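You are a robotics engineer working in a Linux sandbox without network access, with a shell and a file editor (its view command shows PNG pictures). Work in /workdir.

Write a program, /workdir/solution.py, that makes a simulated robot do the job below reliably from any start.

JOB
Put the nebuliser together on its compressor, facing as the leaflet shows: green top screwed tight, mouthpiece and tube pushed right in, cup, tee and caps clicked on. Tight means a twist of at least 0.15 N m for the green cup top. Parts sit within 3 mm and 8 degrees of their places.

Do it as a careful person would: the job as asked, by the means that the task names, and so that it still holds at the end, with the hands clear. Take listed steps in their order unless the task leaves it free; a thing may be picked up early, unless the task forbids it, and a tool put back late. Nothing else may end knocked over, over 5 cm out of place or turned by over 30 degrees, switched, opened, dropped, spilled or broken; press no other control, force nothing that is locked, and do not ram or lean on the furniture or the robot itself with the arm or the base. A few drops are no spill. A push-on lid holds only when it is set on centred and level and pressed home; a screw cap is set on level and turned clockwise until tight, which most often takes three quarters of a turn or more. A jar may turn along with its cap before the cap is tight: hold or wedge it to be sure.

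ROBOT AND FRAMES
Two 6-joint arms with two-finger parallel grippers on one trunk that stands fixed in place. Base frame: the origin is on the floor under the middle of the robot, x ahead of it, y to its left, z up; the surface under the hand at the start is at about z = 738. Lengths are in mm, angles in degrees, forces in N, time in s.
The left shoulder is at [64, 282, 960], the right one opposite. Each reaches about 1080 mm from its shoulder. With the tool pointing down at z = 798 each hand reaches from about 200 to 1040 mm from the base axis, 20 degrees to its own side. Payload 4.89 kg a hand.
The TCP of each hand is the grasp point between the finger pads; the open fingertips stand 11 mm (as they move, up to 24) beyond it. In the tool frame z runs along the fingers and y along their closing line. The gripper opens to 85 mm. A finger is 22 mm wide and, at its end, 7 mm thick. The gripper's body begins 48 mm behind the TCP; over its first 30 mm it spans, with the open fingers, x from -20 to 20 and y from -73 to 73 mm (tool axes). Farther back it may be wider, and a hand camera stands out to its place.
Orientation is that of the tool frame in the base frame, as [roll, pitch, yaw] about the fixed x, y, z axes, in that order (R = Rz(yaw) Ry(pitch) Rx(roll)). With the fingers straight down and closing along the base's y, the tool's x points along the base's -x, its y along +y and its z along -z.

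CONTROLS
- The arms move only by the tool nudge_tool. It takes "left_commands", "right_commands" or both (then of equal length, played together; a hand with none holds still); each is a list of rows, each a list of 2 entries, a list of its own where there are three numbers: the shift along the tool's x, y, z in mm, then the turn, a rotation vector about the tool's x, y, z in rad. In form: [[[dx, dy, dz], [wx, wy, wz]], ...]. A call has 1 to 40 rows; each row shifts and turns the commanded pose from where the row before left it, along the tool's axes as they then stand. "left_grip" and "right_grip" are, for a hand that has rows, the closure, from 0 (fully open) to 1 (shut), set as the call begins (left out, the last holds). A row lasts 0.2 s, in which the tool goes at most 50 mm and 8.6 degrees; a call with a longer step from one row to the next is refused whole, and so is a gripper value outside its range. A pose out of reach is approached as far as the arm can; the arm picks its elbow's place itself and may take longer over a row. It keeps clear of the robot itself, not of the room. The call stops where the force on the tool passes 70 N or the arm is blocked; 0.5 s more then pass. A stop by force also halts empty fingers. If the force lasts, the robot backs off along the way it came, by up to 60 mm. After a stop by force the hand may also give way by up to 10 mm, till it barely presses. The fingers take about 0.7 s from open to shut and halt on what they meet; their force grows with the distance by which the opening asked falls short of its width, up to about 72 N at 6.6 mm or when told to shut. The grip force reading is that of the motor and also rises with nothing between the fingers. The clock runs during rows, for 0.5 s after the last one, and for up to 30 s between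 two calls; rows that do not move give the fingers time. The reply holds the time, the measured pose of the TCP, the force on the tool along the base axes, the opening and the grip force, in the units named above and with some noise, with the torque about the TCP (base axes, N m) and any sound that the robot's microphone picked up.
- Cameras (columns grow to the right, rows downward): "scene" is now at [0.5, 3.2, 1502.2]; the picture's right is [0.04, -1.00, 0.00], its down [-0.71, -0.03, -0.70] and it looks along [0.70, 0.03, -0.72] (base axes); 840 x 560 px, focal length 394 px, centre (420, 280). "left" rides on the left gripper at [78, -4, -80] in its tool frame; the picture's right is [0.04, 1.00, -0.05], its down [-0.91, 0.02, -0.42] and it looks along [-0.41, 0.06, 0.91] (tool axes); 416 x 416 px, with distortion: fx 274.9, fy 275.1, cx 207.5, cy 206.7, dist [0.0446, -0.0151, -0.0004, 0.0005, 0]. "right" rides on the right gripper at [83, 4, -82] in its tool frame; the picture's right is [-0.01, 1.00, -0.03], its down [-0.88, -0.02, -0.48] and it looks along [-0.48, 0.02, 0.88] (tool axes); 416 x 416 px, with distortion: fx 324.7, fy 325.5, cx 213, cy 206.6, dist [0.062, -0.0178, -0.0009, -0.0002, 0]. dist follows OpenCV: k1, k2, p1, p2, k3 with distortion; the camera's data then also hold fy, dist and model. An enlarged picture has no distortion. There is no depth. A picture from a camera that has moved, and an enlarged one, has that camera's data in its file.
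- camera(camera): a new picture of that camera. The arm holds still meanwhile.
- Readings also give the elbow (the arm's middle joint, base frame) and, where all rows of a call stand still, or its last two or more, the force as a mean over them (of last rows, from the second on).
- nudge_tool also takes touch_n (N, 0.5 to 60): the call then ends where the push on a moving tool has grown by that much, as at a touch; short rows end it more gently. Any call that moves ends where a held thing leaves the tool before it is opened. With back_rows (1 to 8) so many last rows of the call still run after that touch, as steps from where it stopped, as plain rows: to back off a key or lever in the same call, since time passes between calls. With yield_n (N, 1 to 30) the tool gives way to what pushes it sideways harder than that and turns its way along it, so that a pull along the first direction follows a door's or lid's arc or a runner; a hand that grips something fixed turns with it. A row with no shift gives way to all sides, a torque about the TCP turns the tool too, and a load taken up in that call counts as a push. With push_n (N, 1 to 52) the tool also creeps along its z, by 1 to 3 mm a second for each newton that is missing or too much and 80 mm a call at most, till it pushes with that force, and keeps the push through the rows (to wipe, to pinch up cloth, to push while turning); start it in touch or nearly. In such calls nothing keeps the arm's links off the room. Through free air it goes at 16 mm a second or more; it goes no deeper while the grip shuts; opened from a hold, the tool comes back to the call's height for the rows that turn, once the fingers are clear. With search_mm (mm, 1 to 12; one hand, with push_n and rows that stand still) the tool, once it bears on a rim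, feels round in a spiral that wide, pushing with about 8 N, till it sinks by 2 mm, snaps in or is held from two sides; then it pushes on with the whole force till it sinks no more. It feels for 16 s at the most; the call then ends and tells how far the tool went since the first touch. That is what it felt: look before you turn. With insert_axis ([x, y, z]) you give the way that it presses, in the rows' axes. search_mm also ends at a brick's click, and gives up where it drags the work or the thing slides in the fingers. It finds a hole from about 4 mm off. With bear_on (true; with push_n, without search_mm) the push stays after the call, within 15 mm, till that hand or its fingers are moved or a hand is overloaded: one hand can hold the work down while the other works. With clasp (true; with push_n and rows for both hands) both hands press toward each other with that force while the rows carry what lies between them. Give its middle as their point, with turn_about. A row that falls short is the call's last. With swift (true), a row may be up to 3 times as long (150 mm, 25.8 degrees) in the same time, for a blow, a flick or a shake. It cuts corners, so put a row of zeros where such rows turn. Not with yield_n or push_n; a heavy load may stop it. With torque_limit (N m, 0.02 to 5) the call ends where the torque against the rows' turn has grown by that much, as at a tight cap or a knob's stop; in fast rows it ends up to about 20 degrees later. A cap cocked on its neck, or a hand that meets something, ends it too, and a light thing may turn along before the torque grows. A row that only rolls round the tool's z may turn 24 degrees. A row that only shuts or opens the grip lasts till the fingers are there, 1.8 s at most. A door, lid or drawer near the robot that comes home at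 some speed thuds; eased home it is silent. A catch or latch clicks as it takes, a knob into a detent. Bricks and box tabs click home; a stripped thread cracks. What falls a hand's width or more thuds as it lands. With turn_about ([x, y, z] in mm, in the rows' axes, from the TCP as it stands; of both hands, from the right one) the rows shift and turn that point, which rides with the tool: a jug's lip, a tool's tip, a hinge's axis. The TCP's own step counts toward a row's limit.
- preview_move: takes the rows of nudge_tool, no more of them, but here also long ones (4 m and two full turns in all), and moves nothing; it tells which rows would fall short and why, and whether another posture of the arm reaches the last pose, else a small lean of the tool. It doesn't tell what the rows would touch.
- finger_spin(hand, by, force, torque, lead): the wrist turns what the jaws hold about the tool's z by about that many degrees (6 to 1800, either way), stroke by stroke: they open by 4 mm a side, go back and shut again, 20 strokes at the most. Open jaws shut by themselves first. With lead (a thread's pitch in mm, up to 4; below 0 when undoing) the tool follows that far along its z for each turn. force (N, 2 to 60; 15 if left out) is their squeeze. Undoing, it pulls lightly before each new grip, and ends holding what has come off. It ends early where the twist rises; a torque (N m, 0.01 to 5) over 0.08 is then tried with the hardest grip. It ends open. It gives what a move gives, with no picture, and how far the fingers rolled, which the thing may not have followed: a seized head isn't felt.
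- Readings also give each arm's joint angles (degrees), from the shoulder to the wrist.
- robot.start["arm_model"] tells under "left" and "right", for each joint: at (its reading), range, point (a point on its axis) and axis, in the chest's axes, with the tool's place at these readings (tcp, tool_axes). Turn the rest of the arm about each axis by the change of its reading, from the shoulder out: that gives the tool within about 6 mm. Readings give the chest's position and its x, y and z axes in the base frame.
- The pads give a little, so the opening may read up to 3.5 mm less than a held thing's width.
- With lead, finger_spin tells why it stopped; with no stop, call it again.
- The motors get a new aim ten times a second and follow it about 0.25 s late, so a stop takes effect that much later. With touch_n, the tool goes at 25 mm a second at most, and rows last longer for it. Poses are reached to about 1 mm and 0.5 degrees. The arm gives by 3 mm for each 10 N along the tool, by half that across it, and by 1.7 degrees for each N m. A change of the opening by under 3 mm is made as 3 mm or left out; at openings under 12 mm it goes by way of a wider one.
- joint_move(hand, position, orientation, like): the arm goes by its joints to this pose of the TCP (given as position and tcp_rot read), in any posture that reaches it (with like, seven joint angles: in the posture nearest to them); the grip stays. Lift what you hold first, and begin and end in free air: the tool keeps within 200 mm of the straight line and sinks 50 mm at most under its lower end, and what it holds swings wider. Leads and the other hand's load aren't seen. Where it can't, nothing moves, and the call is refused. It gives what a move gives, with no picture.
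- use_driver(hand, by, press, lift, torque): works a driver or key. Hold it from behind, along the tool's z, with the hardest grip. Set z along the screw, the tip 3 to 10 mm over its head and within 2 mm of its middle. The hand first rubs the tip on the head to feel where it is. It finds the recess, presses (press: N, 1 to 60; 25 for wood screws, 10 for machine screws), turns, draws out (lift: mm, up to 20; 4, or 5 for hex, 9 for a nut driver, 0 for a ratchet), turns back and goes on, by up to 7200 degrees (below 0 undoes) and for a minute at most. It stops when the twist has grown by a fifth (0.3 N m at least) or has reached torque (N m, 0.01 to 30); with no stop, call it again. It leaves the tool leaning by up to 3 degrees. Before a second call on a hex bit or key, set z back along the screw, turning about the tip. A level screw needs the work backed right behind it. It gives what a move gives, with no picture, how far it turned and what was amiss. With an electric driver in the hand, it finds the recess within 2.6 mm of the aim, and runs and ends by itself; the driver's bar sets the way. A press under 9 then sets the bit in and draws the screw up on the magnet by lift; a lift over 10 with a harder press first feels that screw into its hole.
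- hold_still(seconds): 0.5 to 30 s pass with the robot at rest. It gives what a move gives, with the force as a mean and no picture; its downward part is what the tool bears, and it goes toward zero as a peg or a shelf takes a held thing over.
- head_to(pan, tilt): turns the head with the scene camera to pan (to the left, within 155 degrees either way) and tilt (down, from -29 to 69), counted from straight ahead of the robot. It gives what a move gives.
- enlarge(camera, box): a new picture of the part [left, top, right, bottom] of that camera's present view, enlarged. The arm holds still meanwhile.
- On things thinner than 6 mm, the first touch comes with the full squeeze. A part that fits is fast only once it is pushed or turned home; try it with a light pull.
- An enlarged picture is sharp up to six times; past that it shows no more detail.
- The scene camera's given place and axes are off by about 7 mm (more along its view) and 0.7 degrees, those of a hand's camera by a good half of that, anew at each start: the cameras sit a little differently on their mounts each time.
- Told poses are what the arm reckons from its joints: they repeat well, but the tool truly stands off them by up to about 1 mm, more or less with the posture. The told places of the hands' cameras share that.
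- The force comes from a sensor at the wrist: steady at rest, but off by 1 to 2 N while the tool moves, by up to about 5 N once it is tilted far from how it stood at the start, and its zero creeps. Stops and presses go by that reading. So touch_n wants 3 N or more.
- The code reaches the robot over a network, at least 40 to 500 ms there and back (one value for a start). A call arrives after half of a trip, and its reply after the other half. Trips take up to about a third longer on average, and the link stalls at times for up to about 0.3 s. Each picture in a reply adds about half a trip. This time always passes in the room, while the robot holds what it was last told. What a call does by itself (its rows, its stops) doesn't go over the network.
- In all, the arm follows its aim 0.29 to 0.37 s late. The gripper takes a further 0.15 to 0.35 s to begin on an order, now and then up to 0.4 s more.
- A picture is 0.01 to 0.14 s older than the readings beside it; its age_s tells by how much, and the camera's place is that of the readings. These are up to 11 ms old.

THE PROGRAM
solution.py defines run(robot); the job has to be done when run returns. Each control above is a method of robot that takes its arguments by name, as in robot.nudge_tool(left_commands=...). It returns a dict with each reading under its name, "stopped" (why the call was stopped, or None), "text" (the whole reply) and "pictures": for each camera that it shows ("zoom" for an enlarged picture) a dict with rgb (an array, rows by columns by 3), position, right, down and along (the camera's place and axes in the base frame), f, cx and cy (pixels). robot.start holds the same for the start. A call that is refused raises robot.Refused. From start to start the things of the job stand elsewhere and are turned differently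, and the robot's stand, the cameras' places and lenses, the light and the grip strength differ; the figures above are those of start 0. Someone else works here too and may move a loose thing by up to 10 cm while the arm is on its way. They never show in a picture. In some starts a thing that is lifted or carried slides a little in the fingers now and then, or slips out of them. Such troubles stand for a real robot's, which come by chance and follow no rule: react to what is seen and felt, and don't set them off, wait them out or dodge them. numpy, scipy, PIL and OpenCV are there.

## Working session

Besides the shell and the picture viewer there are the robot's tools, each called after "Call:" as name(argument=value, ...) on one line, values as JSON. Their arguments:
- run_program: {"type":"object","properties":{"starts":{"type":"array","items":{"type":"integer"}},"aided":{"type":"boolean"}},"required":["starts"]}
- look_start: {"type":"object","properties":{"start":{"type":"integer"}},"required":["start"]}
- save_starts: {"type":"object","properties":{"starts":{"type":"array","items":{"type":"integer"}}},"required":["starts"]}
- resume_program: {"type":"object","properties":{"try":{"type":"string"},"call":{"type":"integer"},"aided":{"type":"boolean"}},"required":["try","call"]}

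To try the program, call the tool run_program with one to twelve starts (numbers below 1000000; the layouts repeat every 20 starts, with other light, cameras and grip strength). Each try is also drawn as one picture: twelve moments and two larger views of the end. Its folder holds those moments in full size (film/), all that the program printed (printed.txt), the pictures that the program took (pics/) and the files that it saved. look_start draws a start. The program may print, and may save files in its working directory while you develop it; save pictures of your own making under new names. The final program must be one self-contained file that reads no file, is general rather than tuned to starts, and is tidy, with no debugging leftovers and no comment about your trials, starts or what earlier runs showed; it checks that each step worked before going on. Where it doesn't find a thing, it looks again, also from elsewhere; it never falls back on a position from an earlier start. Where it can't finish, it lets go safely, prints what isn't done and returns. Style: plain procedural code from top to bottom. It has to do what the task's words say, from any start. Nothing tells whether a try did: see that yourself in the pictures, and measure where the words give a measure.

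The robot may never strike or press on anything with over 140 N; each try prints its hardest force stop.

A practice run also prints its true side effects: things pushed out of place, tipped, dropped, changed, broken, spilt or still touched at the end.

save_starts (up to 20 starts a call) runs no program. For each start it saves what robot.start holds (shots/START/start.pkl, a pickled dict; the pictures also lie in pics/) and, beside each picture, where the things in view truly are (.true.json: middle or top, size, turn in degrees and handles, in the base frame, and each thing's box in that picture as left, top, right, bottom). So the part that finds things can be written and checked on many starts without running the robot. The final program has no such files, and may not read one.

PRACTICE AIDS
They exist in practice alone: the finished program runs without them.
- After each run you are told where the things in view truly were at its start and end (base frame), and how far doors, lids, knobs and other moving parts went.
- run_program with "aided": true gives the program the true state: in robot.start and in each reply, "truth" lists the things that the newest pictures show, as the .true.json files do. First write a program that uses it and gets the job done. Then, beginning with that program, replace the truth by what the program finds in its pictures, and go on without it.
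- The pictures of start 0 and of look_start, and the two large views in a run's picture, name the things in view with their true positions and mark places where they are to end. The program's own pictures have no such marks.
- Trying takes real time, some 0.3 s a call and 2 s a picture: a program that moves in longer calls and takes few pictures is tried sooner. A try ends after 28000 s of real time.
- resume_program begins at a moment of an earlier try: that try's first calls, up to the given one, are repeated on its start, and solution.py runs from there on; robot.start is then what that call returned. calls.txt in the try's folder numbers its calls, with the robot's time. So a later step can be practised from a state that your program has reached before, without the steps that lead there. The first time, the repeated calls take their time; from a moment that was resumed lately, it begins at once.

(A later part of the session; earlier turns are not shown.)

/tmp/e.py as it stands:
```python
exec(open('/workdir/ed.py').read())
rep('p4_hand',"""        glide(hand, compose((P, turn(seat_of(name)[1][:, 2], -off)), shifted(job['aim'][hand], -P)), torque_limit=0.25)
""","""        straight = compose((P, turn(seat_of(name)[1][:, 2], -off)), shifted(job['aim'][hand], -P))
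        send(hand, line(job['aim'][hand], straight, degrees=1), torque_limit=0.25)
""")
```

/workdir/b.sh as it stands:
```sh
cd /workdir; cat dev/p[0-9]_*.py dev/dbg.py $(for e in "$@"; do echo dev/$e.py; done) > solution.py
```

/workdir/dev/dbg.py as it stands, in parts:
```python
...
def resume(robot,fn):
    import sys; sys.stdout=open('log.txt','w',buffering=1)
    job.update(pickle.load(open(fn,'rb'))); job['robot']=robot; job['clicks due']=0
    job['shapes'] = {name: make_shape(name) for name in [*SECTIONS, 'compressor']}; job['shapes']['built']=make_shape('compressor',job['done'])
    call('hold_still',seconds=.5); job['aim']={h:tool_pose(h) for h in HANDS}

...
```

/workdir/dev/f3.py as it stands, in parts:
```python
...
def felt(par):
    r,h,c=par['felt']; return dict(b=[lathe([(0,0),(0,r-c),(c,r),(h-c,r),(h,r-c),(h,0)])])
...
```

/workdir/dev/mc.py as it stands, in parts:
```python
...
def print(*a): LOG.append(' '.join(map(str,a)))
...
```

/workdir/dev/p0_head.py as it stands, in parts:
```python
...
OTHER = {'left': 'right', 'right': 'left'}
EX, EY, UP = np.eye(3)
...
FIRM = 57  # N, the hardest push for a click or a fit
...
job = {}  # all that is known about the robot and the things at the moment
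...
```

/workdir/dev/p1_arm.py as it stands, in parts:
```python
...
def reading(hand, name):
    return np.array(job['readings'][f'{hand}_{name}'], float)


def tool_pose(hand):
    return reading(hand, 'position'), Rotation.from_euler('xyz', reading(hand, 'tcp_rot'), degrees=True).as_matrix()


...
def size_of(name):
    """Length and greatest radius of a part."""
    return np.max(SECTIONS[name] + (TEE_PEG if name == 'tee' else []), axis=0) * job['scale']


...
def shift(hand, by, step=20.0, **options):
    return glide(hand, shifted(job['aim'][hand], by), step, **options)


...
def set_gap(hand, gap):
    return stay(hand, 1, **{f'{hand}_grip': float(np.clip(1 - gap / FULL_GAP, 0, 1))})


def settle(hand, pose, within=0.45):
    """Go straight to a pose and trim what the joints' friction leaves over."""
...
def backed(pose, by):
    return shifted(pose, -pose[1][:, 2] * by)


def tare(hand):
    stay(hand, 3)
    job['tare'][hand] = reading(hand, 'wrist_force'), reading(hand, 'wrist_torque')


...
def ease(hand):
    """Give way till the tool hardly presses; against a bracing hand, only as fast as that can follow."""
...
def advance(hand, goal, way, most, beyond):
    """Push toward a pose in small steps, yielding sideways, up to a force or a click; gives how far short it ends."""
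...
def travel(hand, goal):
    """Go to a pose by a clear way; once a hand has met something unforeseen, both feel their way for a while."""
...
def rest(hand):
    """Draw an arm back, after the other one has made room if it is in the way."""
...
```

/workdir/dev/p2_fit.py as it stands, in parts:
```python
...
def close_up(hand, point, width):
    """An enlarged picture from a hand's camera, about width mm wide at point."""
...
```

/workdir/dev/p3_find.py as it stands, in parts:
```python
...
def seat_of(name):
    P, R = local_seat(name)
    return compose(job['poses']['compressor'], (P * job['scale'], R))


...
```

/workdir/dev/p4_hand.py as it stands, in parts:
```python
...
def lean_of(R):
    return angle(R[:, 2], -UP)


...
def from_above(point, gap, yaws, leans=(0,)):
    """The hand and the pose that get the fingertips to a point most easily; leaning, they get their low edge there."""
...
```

Call:
run_program(starts=[509,512,516])

```text
start 509: the program ran to its end; ended at 2486 s after 1970 calls; force stops 0; side effects: none; picture: runs/051_start509/film.png
truly, at the start (base frame, mm): nebuliser compressor middle [690.0, 18.0, 785.0], turned -23.0 degrees; felt filter middle [903.0, -115.0, 751.0], turned 179.0 degrees; blue jet baffle middle [800.0, 219.0, 763.0], turned 82.0 degrees; mouthpiece middle [628.0, -194.0, 754.0], turned 54.0 degrees; ribbed tube middle [773.0, -306.0, 758.0], turned -8.0 degrees; filter cover middle [553.0, 113.0, 753.0], turned -172.0 degrees; nebuliser cup middle [585.0, 278.0, 760.0], turned -175.0 degrees; green cup top middle [813.0, -151.0, 760.0], turned 110.0 degrees; white tee piece middle [687.0, 158.0, 755.0], turned 171.0 degrees; orange valve cap middle [656.0, 271.0, 748.0], turned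 -73.0 degrees; drying rack middle [700.0, -256.0, 750.0], turned -46.0 degrees
truly, at the end (base frame, mm): nebuliser compressor middle [686.0, 14.0, 785.0], turned -26.0 degrees; blue jet baffle middle [663.0, 20.0, 854.0], turned 59.0 degrees; mouthpiece middle [623.0, 39.0, 905.0], turned -25.0 degrees; ribbed tube middle [725.0, -9.0, 904.0], turned -25.0 degrees; filter cover middle [752.0, 19.0, 820.0], turned 156.0 degrees; nebuliser cup middle [663.0, 20.0, 840.0], turned 150.0 degrees; green cup top middle [663.0, 20.0, 873.0], turned 24.0 degrees; white tee piece middle [663.0, 20.0, 903.0], turned -25.0 degrees; orange valve cap middle [663.0, 20.0, 929.0], turned -95.0 degrees
filter: TEST forgot on the table
filter: check_seat empty
filter: TEST forgot on the seat
filter: check_seat [-0.6  0.3  0.4] ax [-0.  0.] yaw 0.2
cover: TEST forgot on the table
cover: check_seat empty
cover: TEST forgot on the seat
cover: check_seat [0.5 2.7 0.5] ax [-0. -0.] yaw 2.8
cup: TEST forgot on the table
cup: check_seat empty
cup: TEST forgot on the seat
cup: check_seat [-0.5  0.   0.8] ax [0. 0.] yaw -0.1
baffle: TEST forgot on the table
baffle: check_seat empty
baffle: TEST forgot on the seat
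baffle: check_seat [-0.8  0.1  0.3] ax [0.1 0. ] yaw 0.2
top: TEST forgot on the table
top: check_seat empty
top: TEST forgot on the seat
top: check_seat [ 0.2 -0.4  0.5] ax [0.1 0. ] yaw -1.6
tee: TEST forgot on the table
tee: check_seat empty
tee: TEST forgot on the seat
tee: check_seat [-0.2  0.6  0.6] ax [0.1 0. ] yaw -0.0
cap: TEST forgot on the table
cap: check_seat empty
cap: TEST forgot on the seat
cap: check_seat [-0.2 -0.1  0.3] ax [0.1 0.1] yaw -0.7
mouthpiece: TEST forgot on the table
mouthpiece: check_seat empty
mouthpiece: TEST forgot on the seat
mouthpiece: check_seat [-0.3  1.8  0.1] ax [ 0.3 -1.8] yaw -1.6
tube: TEST forgot on the table
tube: check_seat empty
tube: TEST forgot on the seat
tube: check_seat [ 1.2  1.7 -0.1] ax [ 3.1 -1.4] yaw -8.4
The nebuliser is put together.

start 512: the program ran to its end; ended at 2081 s after 2029 calls; force stops 1, the hardest at 70 N; side effects: none; picture: runs/051_start512/film.png
truly, at the start (base frame, mm): nebuliser compressor middle [693.0, -54.0, 790.0], turned -90.0 degrees; felt filter middle [894.0, -49.0, 752.0], turned -169.0 degrees; blue jet baffle middle [595.0, 83.0, 765.0], turned -54.0 degrees; mouthpiece middle [666.0, -333.0, 760.0], turned -81.0 degrees; ribbed tube middle [776.0, -242.0, 759.0], turned 36.0 degrees; filter cover middle [843.0, -171.0, 755.0], turned -80.0 degrees; nebuliser cup middle [711.0, 217.0, 762.0], turned -178.0 degrees; green cup top middle [513.0, -19.0, 762.0], turned -24.0 degrees; white tee piece middle [847.0, 180.0, 757.0], turned -5.0 degrees; orange valve cap middle [665.0, 114.0, 748.0], turned 157.0 degrees; drying rack middle [683.0, -281.0, 750.0], turned -57.0 degrees
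truly, at the end (base frame, mm): nebuliser compressor middle [692.0, -54.0, 790.0], turned -90.0 degrees; felt filter middle [729.0, -117.0, 827.0], turned -169.0 degrees; blue jet baffle middle [688.0, -28.0, 866.0], turned -52.0 degrees; mouthpiece middle [687.0, 21.0, 922.0], turned -89.0 degrees; ribbed tube middle [688.0, -104.0, 922.0], turned -89.0 degrees; filter cover middle [728.0, -117.0, 829.0], turned -89.0 degrees; nebuliser cup middle [687.0, -28.0, 851.0], turned 141.0 degrees; green cup top middle [687.0, -28.0, 886.0], turned 50.0 degrees; white tee piece middle [687.0, -28.0, 920.0], turned -89.0 degrees; orange valve cap middle [687.0, -28.0, 948.0], turned 160.0 degrees
filter: TEST forgot on the table
filter: check_seat empty
filter: TEST forgot on the seat
filter: check_seat [-0.   0.2  0.6] ax [ 0. -0.] yaw 0.1
cover: TEST forgot on the table
cover: check_seat empty
cover: TEST forgot on the seat
cover: check_seat [0.1 1.4 0.5] ax [ 0. -0.] yaw 2.0
cup: TEST forgot on the table
cup: check_seat empty
cup: TEST forgot on the seat
cup: check_seat [-0.6 -0.1  0.8] ax [0. 0.] yaw 0.4
baffle: TEST forgot on the table
baffle: check_seat empty
baffle: TEST forgot on the seat
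baffle: check_seat [0.  0.2 0.3] ax [0. 0.] yaw -0.2
top: TEST forgot on the table
top: check_seat empty
top: TEST forgot on the seat
top: check_seat [-0.1  0.2  0.6] ax [0.1 0. ] yaw -7.0
tee: TEST forgot on the table
tee: check_seat empty
tee: TEST forgot on the seat
tee: check_seat [ 0.4 -0.   0.8] ax [-0. -0.] yaw 0.2
cap: TEST forgot on the table
cap: check_seat empty
cap: TEST forgot on the seat
cap: check_seat [-0.2  0.2 -0.3] ax [ 0. -0.] yaw -0.3
mouthpiece: TEST forgot on the table
mouthpiece: check_seat empty
mouthpiece: TEST forgot on the seat
mouthpiece: check_seat [-0.5 -2.   0.8] ax [0.7 1.8] yaw -1.4
tube: TEST forgot on the table
tube: check_seat empty
tube: TEST forgot on the seat
tube: check_seat [-0.2  1.2  0.4] ax [0.3 0.2] yaw -2.6
The nebuliser is put together.

start 516: the program ran to its end; ended at 2373 s after 2244 calls; force stops 0; side effects: none; picture: runs/051_start516/film.png
truly, at the start (base frame, mm): nebuliser compressor middle [667.0, -128.0, 785.0], turned -8.0 degrees; felt filter middle [758.0, 147.0, 751.0], turned 49.0 degrees; blue jet baffle middle [841.0, -41.0, 762.0], turned -127.0 degrees; mouthpiece middle [779.0, -197.0, 753.0], turned -102.0 degrees; ribbed tube middle [746.0, -315.0, 753.0], turned 86.0 degrees; filter cover middle [463.0, -64.0, 753.0], turned 69.0 degrees; nebuliser cup middle [702.0, 58.0, 760.0], turned -109.0 degrees; green cup top middle [624.0, 172.0, 759.0], turned 80.0 degrees; white tee piece middle [602.0, 293.0, 769.0], turned -175.0 degrees; orange valve cap middle [669.0, -242.0, 747.0], turned -103.0 degrees; drying rack middle [658.0, -355.0, 749.0], turned -79.0 degrees; nebuliser leaflet middle [975.0, -76.0, 879.0], turned -93.0 degrees
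truly, at the end (base frame, mm): nebuliser compressor middle [668.0, -133.0, 785.0], turned -10.0 degrees; felt filter middle [731.0, -110.0, 819.0], turned 24.0 degrees; mouthpiece middle [599.0, -125.0, 907.0], turned -10.0 degrees; ribbed tube middle [713.0, -145.0, 907.0], turned -10.0 degrees; filter cover middle [732.0, -110.0, 821.0], turned -10.0 degrees; nebuliser cup middle [644.0, -133.0, 841.0], turned -70.0 degrees; green cup top middle [644.0, -133.0, 874.0], turned -17.0 degrees; white tee piece middle [644.0, -133.0, 905.0], turned 170.0 degrees; orange valve cap middle [644.0, -133.0, 931.0], turned -128.0 degrees
filter: TEST forgot on the table
filter: check_seat empty
filter: TEST forgot on the seat
filter: check_seat [ 1.   0.5 -0.5] ax [-0. -0.] yaw 0.2
cover: TEST forgot on the table
cover: check_seat empty
cover: TEST forgot on the seat
cover: check_seat [ 0.3 -0.1  0.6] ax [-0. -0.] yaw -0.5
cup: TEST forgot on the table
cup: check_seat empty
cup: TEST forgot on the seat
cup: check_seat [-0.3 -0.  -0.2] ax [ 0. -0.] yaw -0.3
baffle: TEST forgot on the table
baffle: check_seat empty
baffle: TEST forgot on the seat
baffle: check_seat [-0.6  0.4 -0.1] ax [ 0. -0.] yaw 0.7
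top: TEST forgot on the table
top: check_seat empty
top: TEST forgot on the seat
top: check_seat [-0.2 -0.  -0.1] ax [0.1 0. ] yaw -15.3
tee: TEST forgot on the table
tee: check_seat empty
tee: TEST forgot on the seat
tee: check_seat [-0.2 -0.1  0.6] ax [0.1 0. ] yaw -0.2
cap: TEST forgot on the table
cap: check_seat empty
cap: TEST forgot on the seat
cap: check_seat [ 0.1 -0.1  0.3] ax [0.2 0.1] yaw 0.1
mouthpiece: TEST forgot on the table
mouthpiece: check_seat empty
mouthpiece: the mouthpiece did not slide onto its seat
mouthpiece: TEST forgot on the seat
mouthpiece: check_seat [0.3 1.6 1.3] ax [-0.  -1.4] yaw 0.5
tube: TEST forgot on the table
tube: check_seat empty
tube: TEST forgot on the seat
tube: check_seat [-0.1  0.6  0.7] ax [ 0.7 -0.1] yaw -4.3
The nebuliser is put together.
```

```bash
cd /workdir; grep -n -B8 -A6 -i 'force on\|passed\|70 N' runs/051_start512/log.txt | grep -v '   fit' | cut -c1-200 | head -50; echo ======; awk '/DONE mouthpiece/{f=1} f' runs/051_start509/log.txt | grep -v '   rec\|fit check_seat\|fit has_slid\|fit take' | cut -c1-150
```

```text
246-cup: check_seat [-0.6 -0.1  0.8] ax [0. 0.] yaw 0.4
247-   rec cap scene 1 [666. 114. 743.] -> [672.2 113.9 749.7] (0, 0) 0.76 col 1.00 0.1s
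248-   rec top scene 1 [513. -20. 744.] -> [517.7 -21.3 764.3] (0, -1) 0.77 col 1.00 0.2s
249-   rec baffle scene 1 [596.  82. 743.] -> [601.   82.  766.6] (0, 0) 0.81 col 1.00 0.1s
250-   rec tube scene 1 [ 776. -242.  743.] -> [ 789.7 -245.2  756.9] (90, 129) 0.78 col 1.00 0.7s
251-   rec tee scene 1 [848. 179. 742.] -> [856.3 181.7 757.7] (101, -4) 0.79 col 1.00 0.7s
252-   rec mouthpiece scene 1 [ 666. -333.  749.] -> [ 674.5 -336.1  762.2] (101, -171) 0.77 col 1.00 0.8s
253-   ! 712 stopped in row 1 (right hand): the held thing left the tool; the commanded pose is now the measured one
254:   ! 714 stopped in row 1 (right hand): the force on the tool passed its limit at 70 N (the readings are from after the stop); the commanded pose is now the measured one
255-  adv 714 57 short -11.2 F 2.7 aside 2.4
======
DONE mouthpiece 1732 2176.2 
tube: TEST forgot on the table
   fit follow_compressor compressor d [0.1 0.2 0. ] [0.  0.  0.1] 0.73 
   fit follow_compressor compressor d [0.1 0.2 0. ] [0.  0.  0.1] 0.73 
   fit follow_compressor compressor d [0.1 0.2 0. ] [0. 0. 0.] 0.73 
tube: check_seat empty
  plan 1773 tube seat right lean 0>3 tip [ 0.  -5.  54.7] room 8.0
  grip tube 0.4 26.2
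   fit follow_compressor compressor d [-0.  0. -0.] [ 0.  -0.   0.2] 0.77 
   fit follow_compressor compressor d [-0.  0. -0.] [ 0.  -0.   0.2] 0.77 
   fit follow_compressor compressor d [-0.  0. -0.] [ 0.  -0.   0.2] 0.77 
  grip tee -0.5 25.4
  brace left [ 0.87 -0.17 -0.47] [0.9 0.2 1. ]
      push [ -0.1   0.1 -20.2] [0. 0. 0.] brace [0. 0. 0.] [0. 1. 1.]
      push [  0.3  -0.2 -19.3] [0. 0. 1.] brace [0. 0. 0.] [1. 1. 1.]
      push [ -0.1  -0.  -17.2] [-0. -0.  1.] brace [0. 0. 0.] [1. 1. 1.]
      push [  0.4   0.1 -16.4] [0. 0. 0.] brace [0. 0. 0.] [0. 1. 1.]
      push [  0.1  -0.1 -14.6] [1. 1. 2.] brace [-0.   0.  -0.1] [0. 1. 1.]
      push [ -0.5  -0.  -14.2] [1. 2. 3.] brace [-0.   0.  -0.1] [0. 1. 0.]
      push [ -0.6  -0.3 -13.9] [ 2. -0.  8.] brace [-0.1 -0.1 -0.3] [-0.  1. -1.]
      push [ -0.6  -0.3 -13.9] [ 3.  1. 11.] brace [-0.1 -0.1 -0.3] [-0.  1. -1.]
      push [ -0.6  -0.3 -13.7] [ 3.  1. 15.] brace [-0.2  0.  -0.6] [ 1.  3. -7.]
      push [ -0.6  -0.3 -13.6] [ 2.  1. 18.] brace [-0.2 -0.1 -0.6] [ 1.  3. -7.]
      push [ -0.6  -0.4 -12.1] [ 2.  1. 19.] brace [-0.3  0.  -0.5] [  1.   4. -14.]
      push [ -0.5  -0.3 -11.8] [ 2.  3. 22.] brace [-0.2  0.  -0.6] [  2.   3. -14.]
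      push [ -0.5  -0.3 -11.1] [ 2.  2. 23.] brace [-0.3  0.  -0.5] [  3.   6. -19.]
  adv 1832 22 short 10.7 F 23.4 aside 3.3
      push [ -0.6  -0.3 -10.4] [ 2.  2. 27.] brace [-0.3  0.  -0.4] [  2.   7. -24.]
      push [ -0.2  -0.4 -10. ] [ 2.  1. 30.] brace [-0.3  0.  -0.3] [  2.   6. -24.]
  adv 1835 28 short 9.9 F 29.8 aside 2.7
      push [-0.2 -0.4 -9.7] [ 1.  2. 30.] brace [-0.3  0.  -0.2] [  2.   6. -23.]
      push [-0.4 -0.5 -9.4] [ 2.  1. 32.] brace [-0.3 -0.1 -0.2] [  2.   5. -23.]
      push [-0.2 -0.4 -8.5] [ 1.  1. 35.] brace [-0.2 -0.1 -0.3] [  2.   6. -24.]
      push [-0.3 -0.5 -7.3] [ 2. -0. 37.] brace [-0.1 -0.4  0.3] [  2.   6. -25.]
      push [-0.4 -0.6 -5.7] [ 0.  0. 37.] brace [-0.1 -0.4  0.3] [  1.   6. -25.]
      push [-0.7 -0.5 -4.3] [ 2.  2. 36.] brace [-0.1 -0.5  0.5] [  1.   7. -26.]
      push [-0.4 -0.6 -2.6] [-0.  0. 36.] brace [-0.2 -0.5  0.4] [  1.   6. -25.]
      push [-0.2 -0.6 -1.3] [ 2.  2. 37.] brace [-0.2 -0.5  0.2] [  2.   6. -26.]
      push [-0.4 -0.4 -0. ] [-0.  1. 37.] brace [-0.2 -0.5  0.4] [  2.   6. -25.]
      push [-0.4 -0.7  1.1] [ 2.  1. 39.] brace [-0.2 -0.4 -0. ] [  2.   7. -27.]
      push [-0.3 -1.   2.1] [ 0.  1. 41.] brace [-0.4 -0.4 -0. ] [  3.   6. -30.]
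      push [-0.3 -1.1  2.5] [ 1.  3. 43.] brace [-0.5 -0.4 -0.2] [  3.   6. -31.]
      push [-0.3 -1.2  3.6] [ 2.  3. 43.] brace [-0.5 -0.3 -0.5] [  3.   7. -32.]
      push [-0.3 -0.3  4.9] [ 2.  2. 46.] brace [-0.7 -0.6  0.4] [  2.   6. -34.]
  adv 1852 52 short -5.2 F 45.9 aside 2.4
      push [-0.3 -0.3  5.3] [ 1.  2. 39.] brace [-0.5 -0.6  0.5] [  1.   4. -26.]
      push [-0.3 -0.5  5.6] [ 0.  3. 36.] brace [-0.5 -0.5  0.3] [  1.   3. -22.]
      push [-0.1 -0.4  5.8] [-1.  3. 29.] brace [-0.6 -0.5  0.3] [  0.   1. -16.]
      push [ 0.8 -0.1  6.3] [-5.  2. 26.] brace [-1.9 -0.5 -0.5] [ -3.   1. -17.]
      push [ 0.5 -0.1  6.2] [-4. -0. 24.] brace [-1.6 -0.4 -0.4] [ -3.   1. -16.]
      push [ 0.5 -0.1  6.2] [-3.  0. 20.] brace [-1.6 -0.4 -0.3] [ -3.   1. -14.]
      push [ 0.6 -0.   6.1] [-4.  0. 17.] brace [-1.6 -0.4 -0.2] [ -4.   0. -14.]
      push [0.5 0.1 6. ] [-4.  1. 14.] brace [-1.6 -0.3 -0.1] [ -3.   1. -14.]
      push [0.5 0.1 5.9] [-3.  1. 12.] brace [-1.6 -0.3  0.2] [ -4.   1. -12.]
      push [0.5 0.1 5.8] [-3.  1.  8.] brace [-1.7 -0.3  0.3] [ -4.   1. -12.]
      push [0.6 0.1 5.7] [-2.  2.  5.] brace [-1.8 -0.3  0.4] [ -4.   1. -11.]
      push [0.7 0.1 5.7] [-1. -0.  5.] brace [-1.8 -0.3  0.4] [ -4.   1. -12.]
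      push [ 0.6 -0.1  5.7] [-2.  0.  2.] brace [-1.6 -0.2  0.5] [ -4.   1. -11.]
      push [ 0.7 -0.1  5.8] [-0.  0.  1.] brace [-1.7 -0.4  0.5] [-5. -0. -7.]
tube: TEST forgot on the seat
   fit follow_compressor compressor d [-1.5 -1.3  0. ] [ 0.  -0.   0.3] 0.36 
   fit follow_compressor compressor d [-4.6 -1.4  0. ] [-0.  -0.  -3.2] 0.61 
   fit follow_compressor compressor d [-4.6 -1.3  0. ] [-0.  -0.  -3.3] 0.62 
tube: check_seat [ 1.2  1.7 -0.1] ax [ 3.1 -1.4] yaw -8.4
   fit follow_compressor compressor d [0.4 0.1 0. ] [-0.  -0.   0.2] 0.56 
   fit follow_compressor compressor d [ 1.1 -0.1 -0. ] [-0.  -0.   1.4] 0.52 
   fit follow_compressor compressor d [ 1.2 -0.2 -0. ] [-0.  -0.1  1.5] 0.52 
  grip tee 0.2 27.4
  adv 1925 10 short -0.1 F 12.5 aside 2.8
    roll 1 T 0.13 z 0.0 [-1.9  1.8 12.4]
    roll 1 T 0.27 z 0.0 [-2.   2.  12.8]
    roll 1 T 0.65 z 0.0 [-1.9  2.1 12.2]
   fit follow_compressor compressor d [0.  0.4 0. ] [-0.   0.  -0.3] 0.67 
   fit follow_compressor compressor d [0.  0.4 0. ] [-0.   0.  -0.3] 0.67 
   fit follow_compressor compressor d [0.  0.4 0. ] [-0.   0.  -0.3] 0.67 
   fit inspect tube d [-0.3 -0.2 -1.1] [ 0.9  1.9 -0.3] 0.74 [-0.1  1.1  0.2] ax [ 0.2 -1. ] yaw -10.3
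   fit inspect tube d [-0.4 -0.3 -1.1] [ 0.9  1.9 -0.3] 0.74 [-0.1  1.1  0.2] ax [ 0.2 -1. ] yaw -10.3
   fit inspect tube d [ 0.6 -1.2  0.1] [2.8 1.5 2.4] 0.74 [-0.1  1.5  0.2] ax [ 0.2 -1.3] yaw -11.2
DONE tube 1942 2440.7 
   fit follow_compressor compressor d [-0.2 -0.4  0. ] [-0.  -0.  -0.2] 0.75 
   fit follow_compressor compressor d [-0.2 -0.4  0. ] [-0.  -0.  -0.2] 0.75 
   fit follow_compressor compressor d [-0.2 -0.4  0. ] [-0.  -0.  -0.2] 0.75 
  grip tee -0.1 28.7
  adv 1959 10 short -0.1 F 11.7 aside 1.7
    roll 1 T 0.30 z 0.0 [-2.3  0.1 13.6]
    roll 1 T 0.52 z 0.0 [-1.2 -2.  11.6]
OFF left 10 [ 4.7   4.   -0.33] [-0.1  0.  -1. ] [1.9, -19.2, 0.0, 102.9, 83.7, 89.9, 0.9] 
The nebuliser is put together.
```

```bash
cd /workdir; for s in 509 512 516; do echo == $s; grep -h '  grip' runs/051_start$s/log.txt | tr '\n' ';'; echo; done; for d in runs/047*; do grep -h '  grip t[eu]' $d/log.txt | tr '\n' ';'; echo; done; awk '/DONE cover/{f=1} /DONE cup/{f=0} f' runs/051_start512/log.txt | grep -v '   rec\|   fit' | cut -c1-200
```

```text
== 509
  grip filter -1.8 9.4;  grip cover -0.4 19.1;  grip cup -0.1 18.4;  grip cup -0.5 19.3;  grip baffle -0.4 19.8;  grip top 0.1 18.8;  grip top 0.1 18.3;  grip tee 0.2 27.6;  grip tee 0.2 26.9;  grip cap -0.2 19.0;  grip mouthpiece 0.8 27.1;  grip tee -0.5 25.1;  grip mouthpiece 0.8 26.5;  grip tee -0.5 25.3;  grip tube 0.4 26.2;  grip tee -0.5 25.4;  grip tee 0.2 27.4;  grip tee -0.1 28.7;
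== 512
  grip filter -2.5 13.0;  grip cover -0.4 35.5;  grip cup -0.0 32.1;  grip cup -0.0 35.1;  grip baffle 0.1 29.3;  grip top -0.2 31.9;  grip top -0.7 31.9;  grip tee -0.1 54.2;  grip tee -0.1 54.2;  grip cap -0.5 32.5;  grip mouthpiece 0.2 54.3;  grip tee -0.2 54.4;  grip mouthpiece 0.7 54.6;  grip tee -0.2 44.3;  grip tube 0.2 53.6;  grip tee -0.2 54.2;  grip tube 0.2 45.2;  grip tee -0.7 53.9;  grip tee -0.2 53.8;
== 516
  grip filter -2.7 17.0;  grip cover -0.4 36.2;  grip cup 0.0 36.7;  grip cup 0.0 35.0;  grip baffle -0.1 35.2;  grip top -0.5 34.5;  grip top -1.1 32.6;  grip tee 0.2 69.9;  grip cap -0.1 39.4;  grip mouthpiece 0.5 64.7;  grip tee -0.1 73.1;  grip mouthpiece 0.8 71.0;  grip tee 0.2 67.2;  grip mouthpiece 0.8 71.3;  grip tee -0.6 64.2;  grip tube 0.1 65.2;  grip tee -0.1 71.6;  grip tube 0.1 67.1;  grip tee -0.1 67.1;  grip tee -0.1 65.0;
  grip tee -0.2 55.0;  grip tee -0.8 53.2;  grip tee -0.3 53.0;  grip tube 0.3 53.2;  grip tee -0.3 52.8;  grip tee -0.3 49.3;
  grip tee 0.3 51.7;  grip tee 0.6 47.6;  grip tee 0.3 58.2;  grip tee 0.0 58.2;  grip tube 0.2 57.9;  grip tee 0.0 48.0;  grip tee 0.0 57.8;
  grip tee -0.1 72.4;  grip tee -0.1 59.7;  grip tee -0.1 59.6;  grip tee -0.7 72.6;  grip tube 0.4 72.4;  grip tee -0.7 72.0;  grip tee -0.3 72.3;
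  grip tee -0.2 40.4;  grip tee 0.1 40.3;  grip tee -0.8 48.8;  grip tee -0.8 48.9;  grip tee -0.8 48.8;  grip tube 0.2 41.3;  grip tee -0.8 49.0;  grip tee -0.1 49.2;
  grip tee 0.3 72.7;  grip tee 0.1 71.9;  grip tee 0.1 87.5;  grip tee -0.7 87.1;  grip tube 0.3 86.9;  grip tee 0.3 86.2;  grip tee -0.4 87.4;
  grip tee 0.4 69.6;  grip tee 0.9 70.2;  grip tee 0.9 71.7;  grip tee -0.1 84.2;  grip tube 0.5 83.7;  grip tee -0.1 83.9;  grip tee -0.1 84.3;
DONE cover 512 498.8 
cup: TEST forgot on the table
cup: check_seat empty
  plan cup True none 0.1s
  plan 553 cup transfer left lean 44>46 tip [ 0.  -5.4 21.5] room 8.0
  grip cup -0.0 32.1
  adv 585 2.5 short -0.3 F 4.0 aside 1.9
  plan 602 cup seat left lean 0>0 tip [-0.   0.  21.2] room 8.0
  grip cup -0.0 35.1
  adv 641 7 short 0.5 F 8.8 aside 2.9
   ! 662 heard: snap
  adv 662 57 short -1.7 F 21.0 aside 1.4
   ! 663 stopped in row 2 (left hand): the held thing left the tool; the commanded pose is now the measured one
cup: TEST forgot on the seat
cup: check_seat [-0.6 -0.1  0.8] ax [0. 0.] yaw 0.4
   ! 712 stopped in row 1 (right hand): the held thing left the tool; the commanded pose is now the measured one
   ! 714 stopped in row 1 (right hand): the force on the tool passed its limit at 70 N (the readings are from after the stop); the commanded pose is now the measured one
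  adv 714 57 short -11.2 F 2.7 aside 2.4
```

```bash
cd /workdir && for f in runs/0{2[6-9],3,4,5}*/log.txt; do awk -v f=$(basename $(dirname $f)) '/DONE cover/{g=1} /DONE cup/{g=0} g && /adv [0-9]+ 57/{printf "%s short %s F %s aside %s\n",f,$5,$7,$9}' $f; done | sort -k5 -n | awk '{printf "%s %s/%s; ", substr($1,1,3) ":" substr($1,10), $3,$5}'; echo; grep -l 'passed its limit' runs/0{2[6-9],3,4,5}*/log.txt; sed -n 690,722p runs/051_start512/calls.txt | awk '{printf "%s:%s:%s ", $1,$2,substr($4,1,3)}'; ls runs/051_start512/film
```

```text
051:512 -11.2/2.7; 032:243 0.4/8.1; 028:217 0.5/10.1; 041:920 0.4/10.6; 032:229 1.3/10.9; 036:282 -0.2/11.9; 036:287 1.1/12.0; 028:221 0.9/12.2; 028:215 0.9/12.5; 033:240 -0.7/13.1; 047:913 1.3/13.6; 026:201 1.1/14.0; 047:915 -0.6/14.3; 047:918 0.4/14.4; 033:241 0.7/14.7; 034:5018 0.8/15.2; 033:400019 -11.8/15.3; 033:233 0.1/15.5; 040:326 0.7/15.5; 026:211 0.8/15.7; 028:213 0.3/15.7; 032:225 0.5/16.2; 040:42016 0.3/16.9; 036:272 -13.2/17.8; 040:306 0.5/18.0; 028:222 0.1/18.7; 028:219 -0.3/18.8; 041:907 0.3/18.8; 026:205 -13.4/18.9; 034:70012 -1.4/19.0; 032:234 0.4/19.4; 032:237 0.2/19.5; 032:230 0.6/19.6; 026:210 -0.3/19.9; 036:276 0.5/20.1; 036:61016 -0.8/20.1; 034:70001 0.4/20.5; 026:206 -0.1/20.9; 051:512 -1.7/21.0; 041:328 0.1/21.4; 041:931 0.4/22.0; 051:516 1.4/22.4; 033:239 0.9/24.3; 051:509 -0.1/25.5; 028:214 0.3/25.8; 034:5006 1.0/26.9; 026:207 -1.3/27.0; 028:220 -0.4/27.0; 026:202 0.5/27.2; 033:242 -0.3/27.2; 033:2017 -0.0/27.6; 026:203 -0.2/27.8; 026:204 -0.5/28.3; 041:937 0.1/30.2; 034:256 0.6/30.5; 034:5016 0.7/30.6; 034:810009 0.0/32.3; 041:935 1.1/32.4; 041:921 0.5/32.5; 036:281 -0.0/33.3; 026:200 0.9/34.0; 047:902 -3.7/34.2; 040:308 0.3/34.4; 041:903 0.3/34.5; 041:936 0.6/36.1; 026:209 -0.3/37.7; 047:926 0.7/39.8; 036:278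 1.0/40.6; 041:908 0.9/41.3; 033:400019 -5.4/41.9; 032:224 0.4/42.2; 041:909 0.7/42.8; 032:232 0.0/43.1; 028:212 -0.0/43.4; 036:270 0.7/43.7; 033:238 -0.0/45.0; 034:262 1.8/45.2; 036:283 0.3/45.9; 032:228 0.8/46.0; 026:208 -0.3/48.2; 040:335 -0.5/50.9; 034:810014 0.2/51.1; 051:509 -0.7/58.5; 051:516 1.2/60.2; 
runs/040_start328/log.txt
runs/051_start512/log.txt
690:667.5:nud 691:668.4:nud 692:668.5:enl 693:671.8:pre 694:673.6:nud 695:675.1:nud 696:676.2:nud 697:677.1:nud 698:678.0:nud 699:678.9:nud 700:679.8:nud 701:681.1:nud 702:682.0:nud 703:682.9:nud 704:683.7:nud 705:684.6:nud 706:685.5:nud 707:686.4:nud 708:687.3:nud 709:688.2:nud 710:689.1:nud 711:690.6:nud 712:692.0:nud 713:692.9:nud 714:694.3:nud 715:695.9:nud 716:696.7:nud 717:697.6:nud 718:698.5:nud 719:699.4:nud 720:701.3:nud 721:701.4:pre 722:701.5:pre 00_0s.png
01_68s.png
02_184s.png
03_341s.png
04_530s.png
05_691s.png
06_953s.png
07_1241s.png
08_1423s.png
09_1601s.png
10_1877s.png
11_2081s.png
```

```bash
cd /workdir; cat > dev/e31.py <<'E'

def run(robot):
    resume(robot, '/workdir/runs/051_start512/job_cup.pkl')
    job['done'].pop()
    name='cup'
    _shift=shift
    def logged(h,by,*a,**k):
        r=_shift(h,by,*a,**k); A=job['aim'][h][1]
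        print('     at',((tool_pose(h)[0]-HOME[0][0])@A).round(1),'F',(felt(h)@A).round(),'gap',reading(h,'finger_gap'),reading(h,'finger_force'))
        return r
    globals()['shift']=logged
    HOME=[None]
    for g in (22,25,28):
        gap=g*job['scale']
        hand, home = from_above(seat_of(name)[0] + UP * size_of(name)[0], gap, range(-90, 91, 30), (0, 10, 20))
        HOME[0]=home
        print('GAP',g,gap,hand,lean_of(home[1]),job['scale'])
        rest(OTHER[hand])
        travel(hand, backed(home, 30))
        set_gap(hand, gap)
        settle(hand, backed(home, 3))
        close_up(hand,seat_of(name)[0] + UP * size_of(name)[0],90)
        tare(hand)
        advance(hand, home, -UP, FIRM, 6)
        close_up(hand,seat_of(name)[0] + UP * size_of(name)[0],90)
        ease(hand)
        shift(hand, UP * 40)
E
sh b.sh e31
```

```text
(no output)
```

Call:
resume_program(try="051_start512", call=692)

```text
start 512: the program ran to its end; ended at 768 s after 100 calls; force stops 0; side effects: none; picture: runs/052_start512/film.png
truly, at the start (base frame, mm): nebuliser compressor middle [693.0, -54.0, 790.0], turned -90.0 degrees; felt filter middle [894.0, -49.0, 752.0], turned -169.0 degrees; blue jet baffle middle [595.0, 83.0, 765.0], turned -54.0 degrees; mouthpiece middle [666.0, -333.0, 760.0], turned -81.0 degrees; ribbed tube middle [776.0, -242.0, 759.0], turned 36.0 degrees; filter cover middle [843.0, -171.0, 755.0], turned -80.0 degrees; nebuliser cup middle [711.0, 217.0, 762.0], turned -178.0 degrees; green cup top middle [513.0, -19.0, 762.0], turned -24.0 degrees; white tee piece middle [847.0, 180.0, 757.0], turned -5.0 degrees; orange valve cap middle [665.0, 114.0, 748.0], turned 157.0 degrees; drying rack middle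 [683.0, -281.0, 750.0], turned -57.0 degrees
truly, at the end (base frame, mm): nebuliser compressor middle [694.0, -54.0, 790.0], turned -90.0 degrees; felt filter middle [731.0, -117.0, 827.0], turned -169.0 degrees; blue jet baffle middle [595.0, 83.0, 765.0], turned -54.0 degrees; mouthpiece middle [666.0, -333.0, 760.0], turned -81.0 degrees; ribbed tube middle [776.0, -242.0, 759.0], turned 36.0 degrees; filter cover middle [730.0, -117.0, 829.0], turned -89.0 degrees; nebuliser cup middle [689.0, -28.0, 851.0], turned 141.0 degrees; green cup top middle [513.0, -19.0, 762.0], turned -24.0 degrees; white tee piece middle [847.0, 180.0, 757.0], turned -5.0 degrees; orange valve cap middle [665.0, 114.0, 748.0], turned 157.0 degrees; drying rack middle [683.0, -281.0, 750.0], turned -57.0 degrees; nebuliser leaflet middle [1025.0, -92.0, 869.0], turned -93.0 degrees
```

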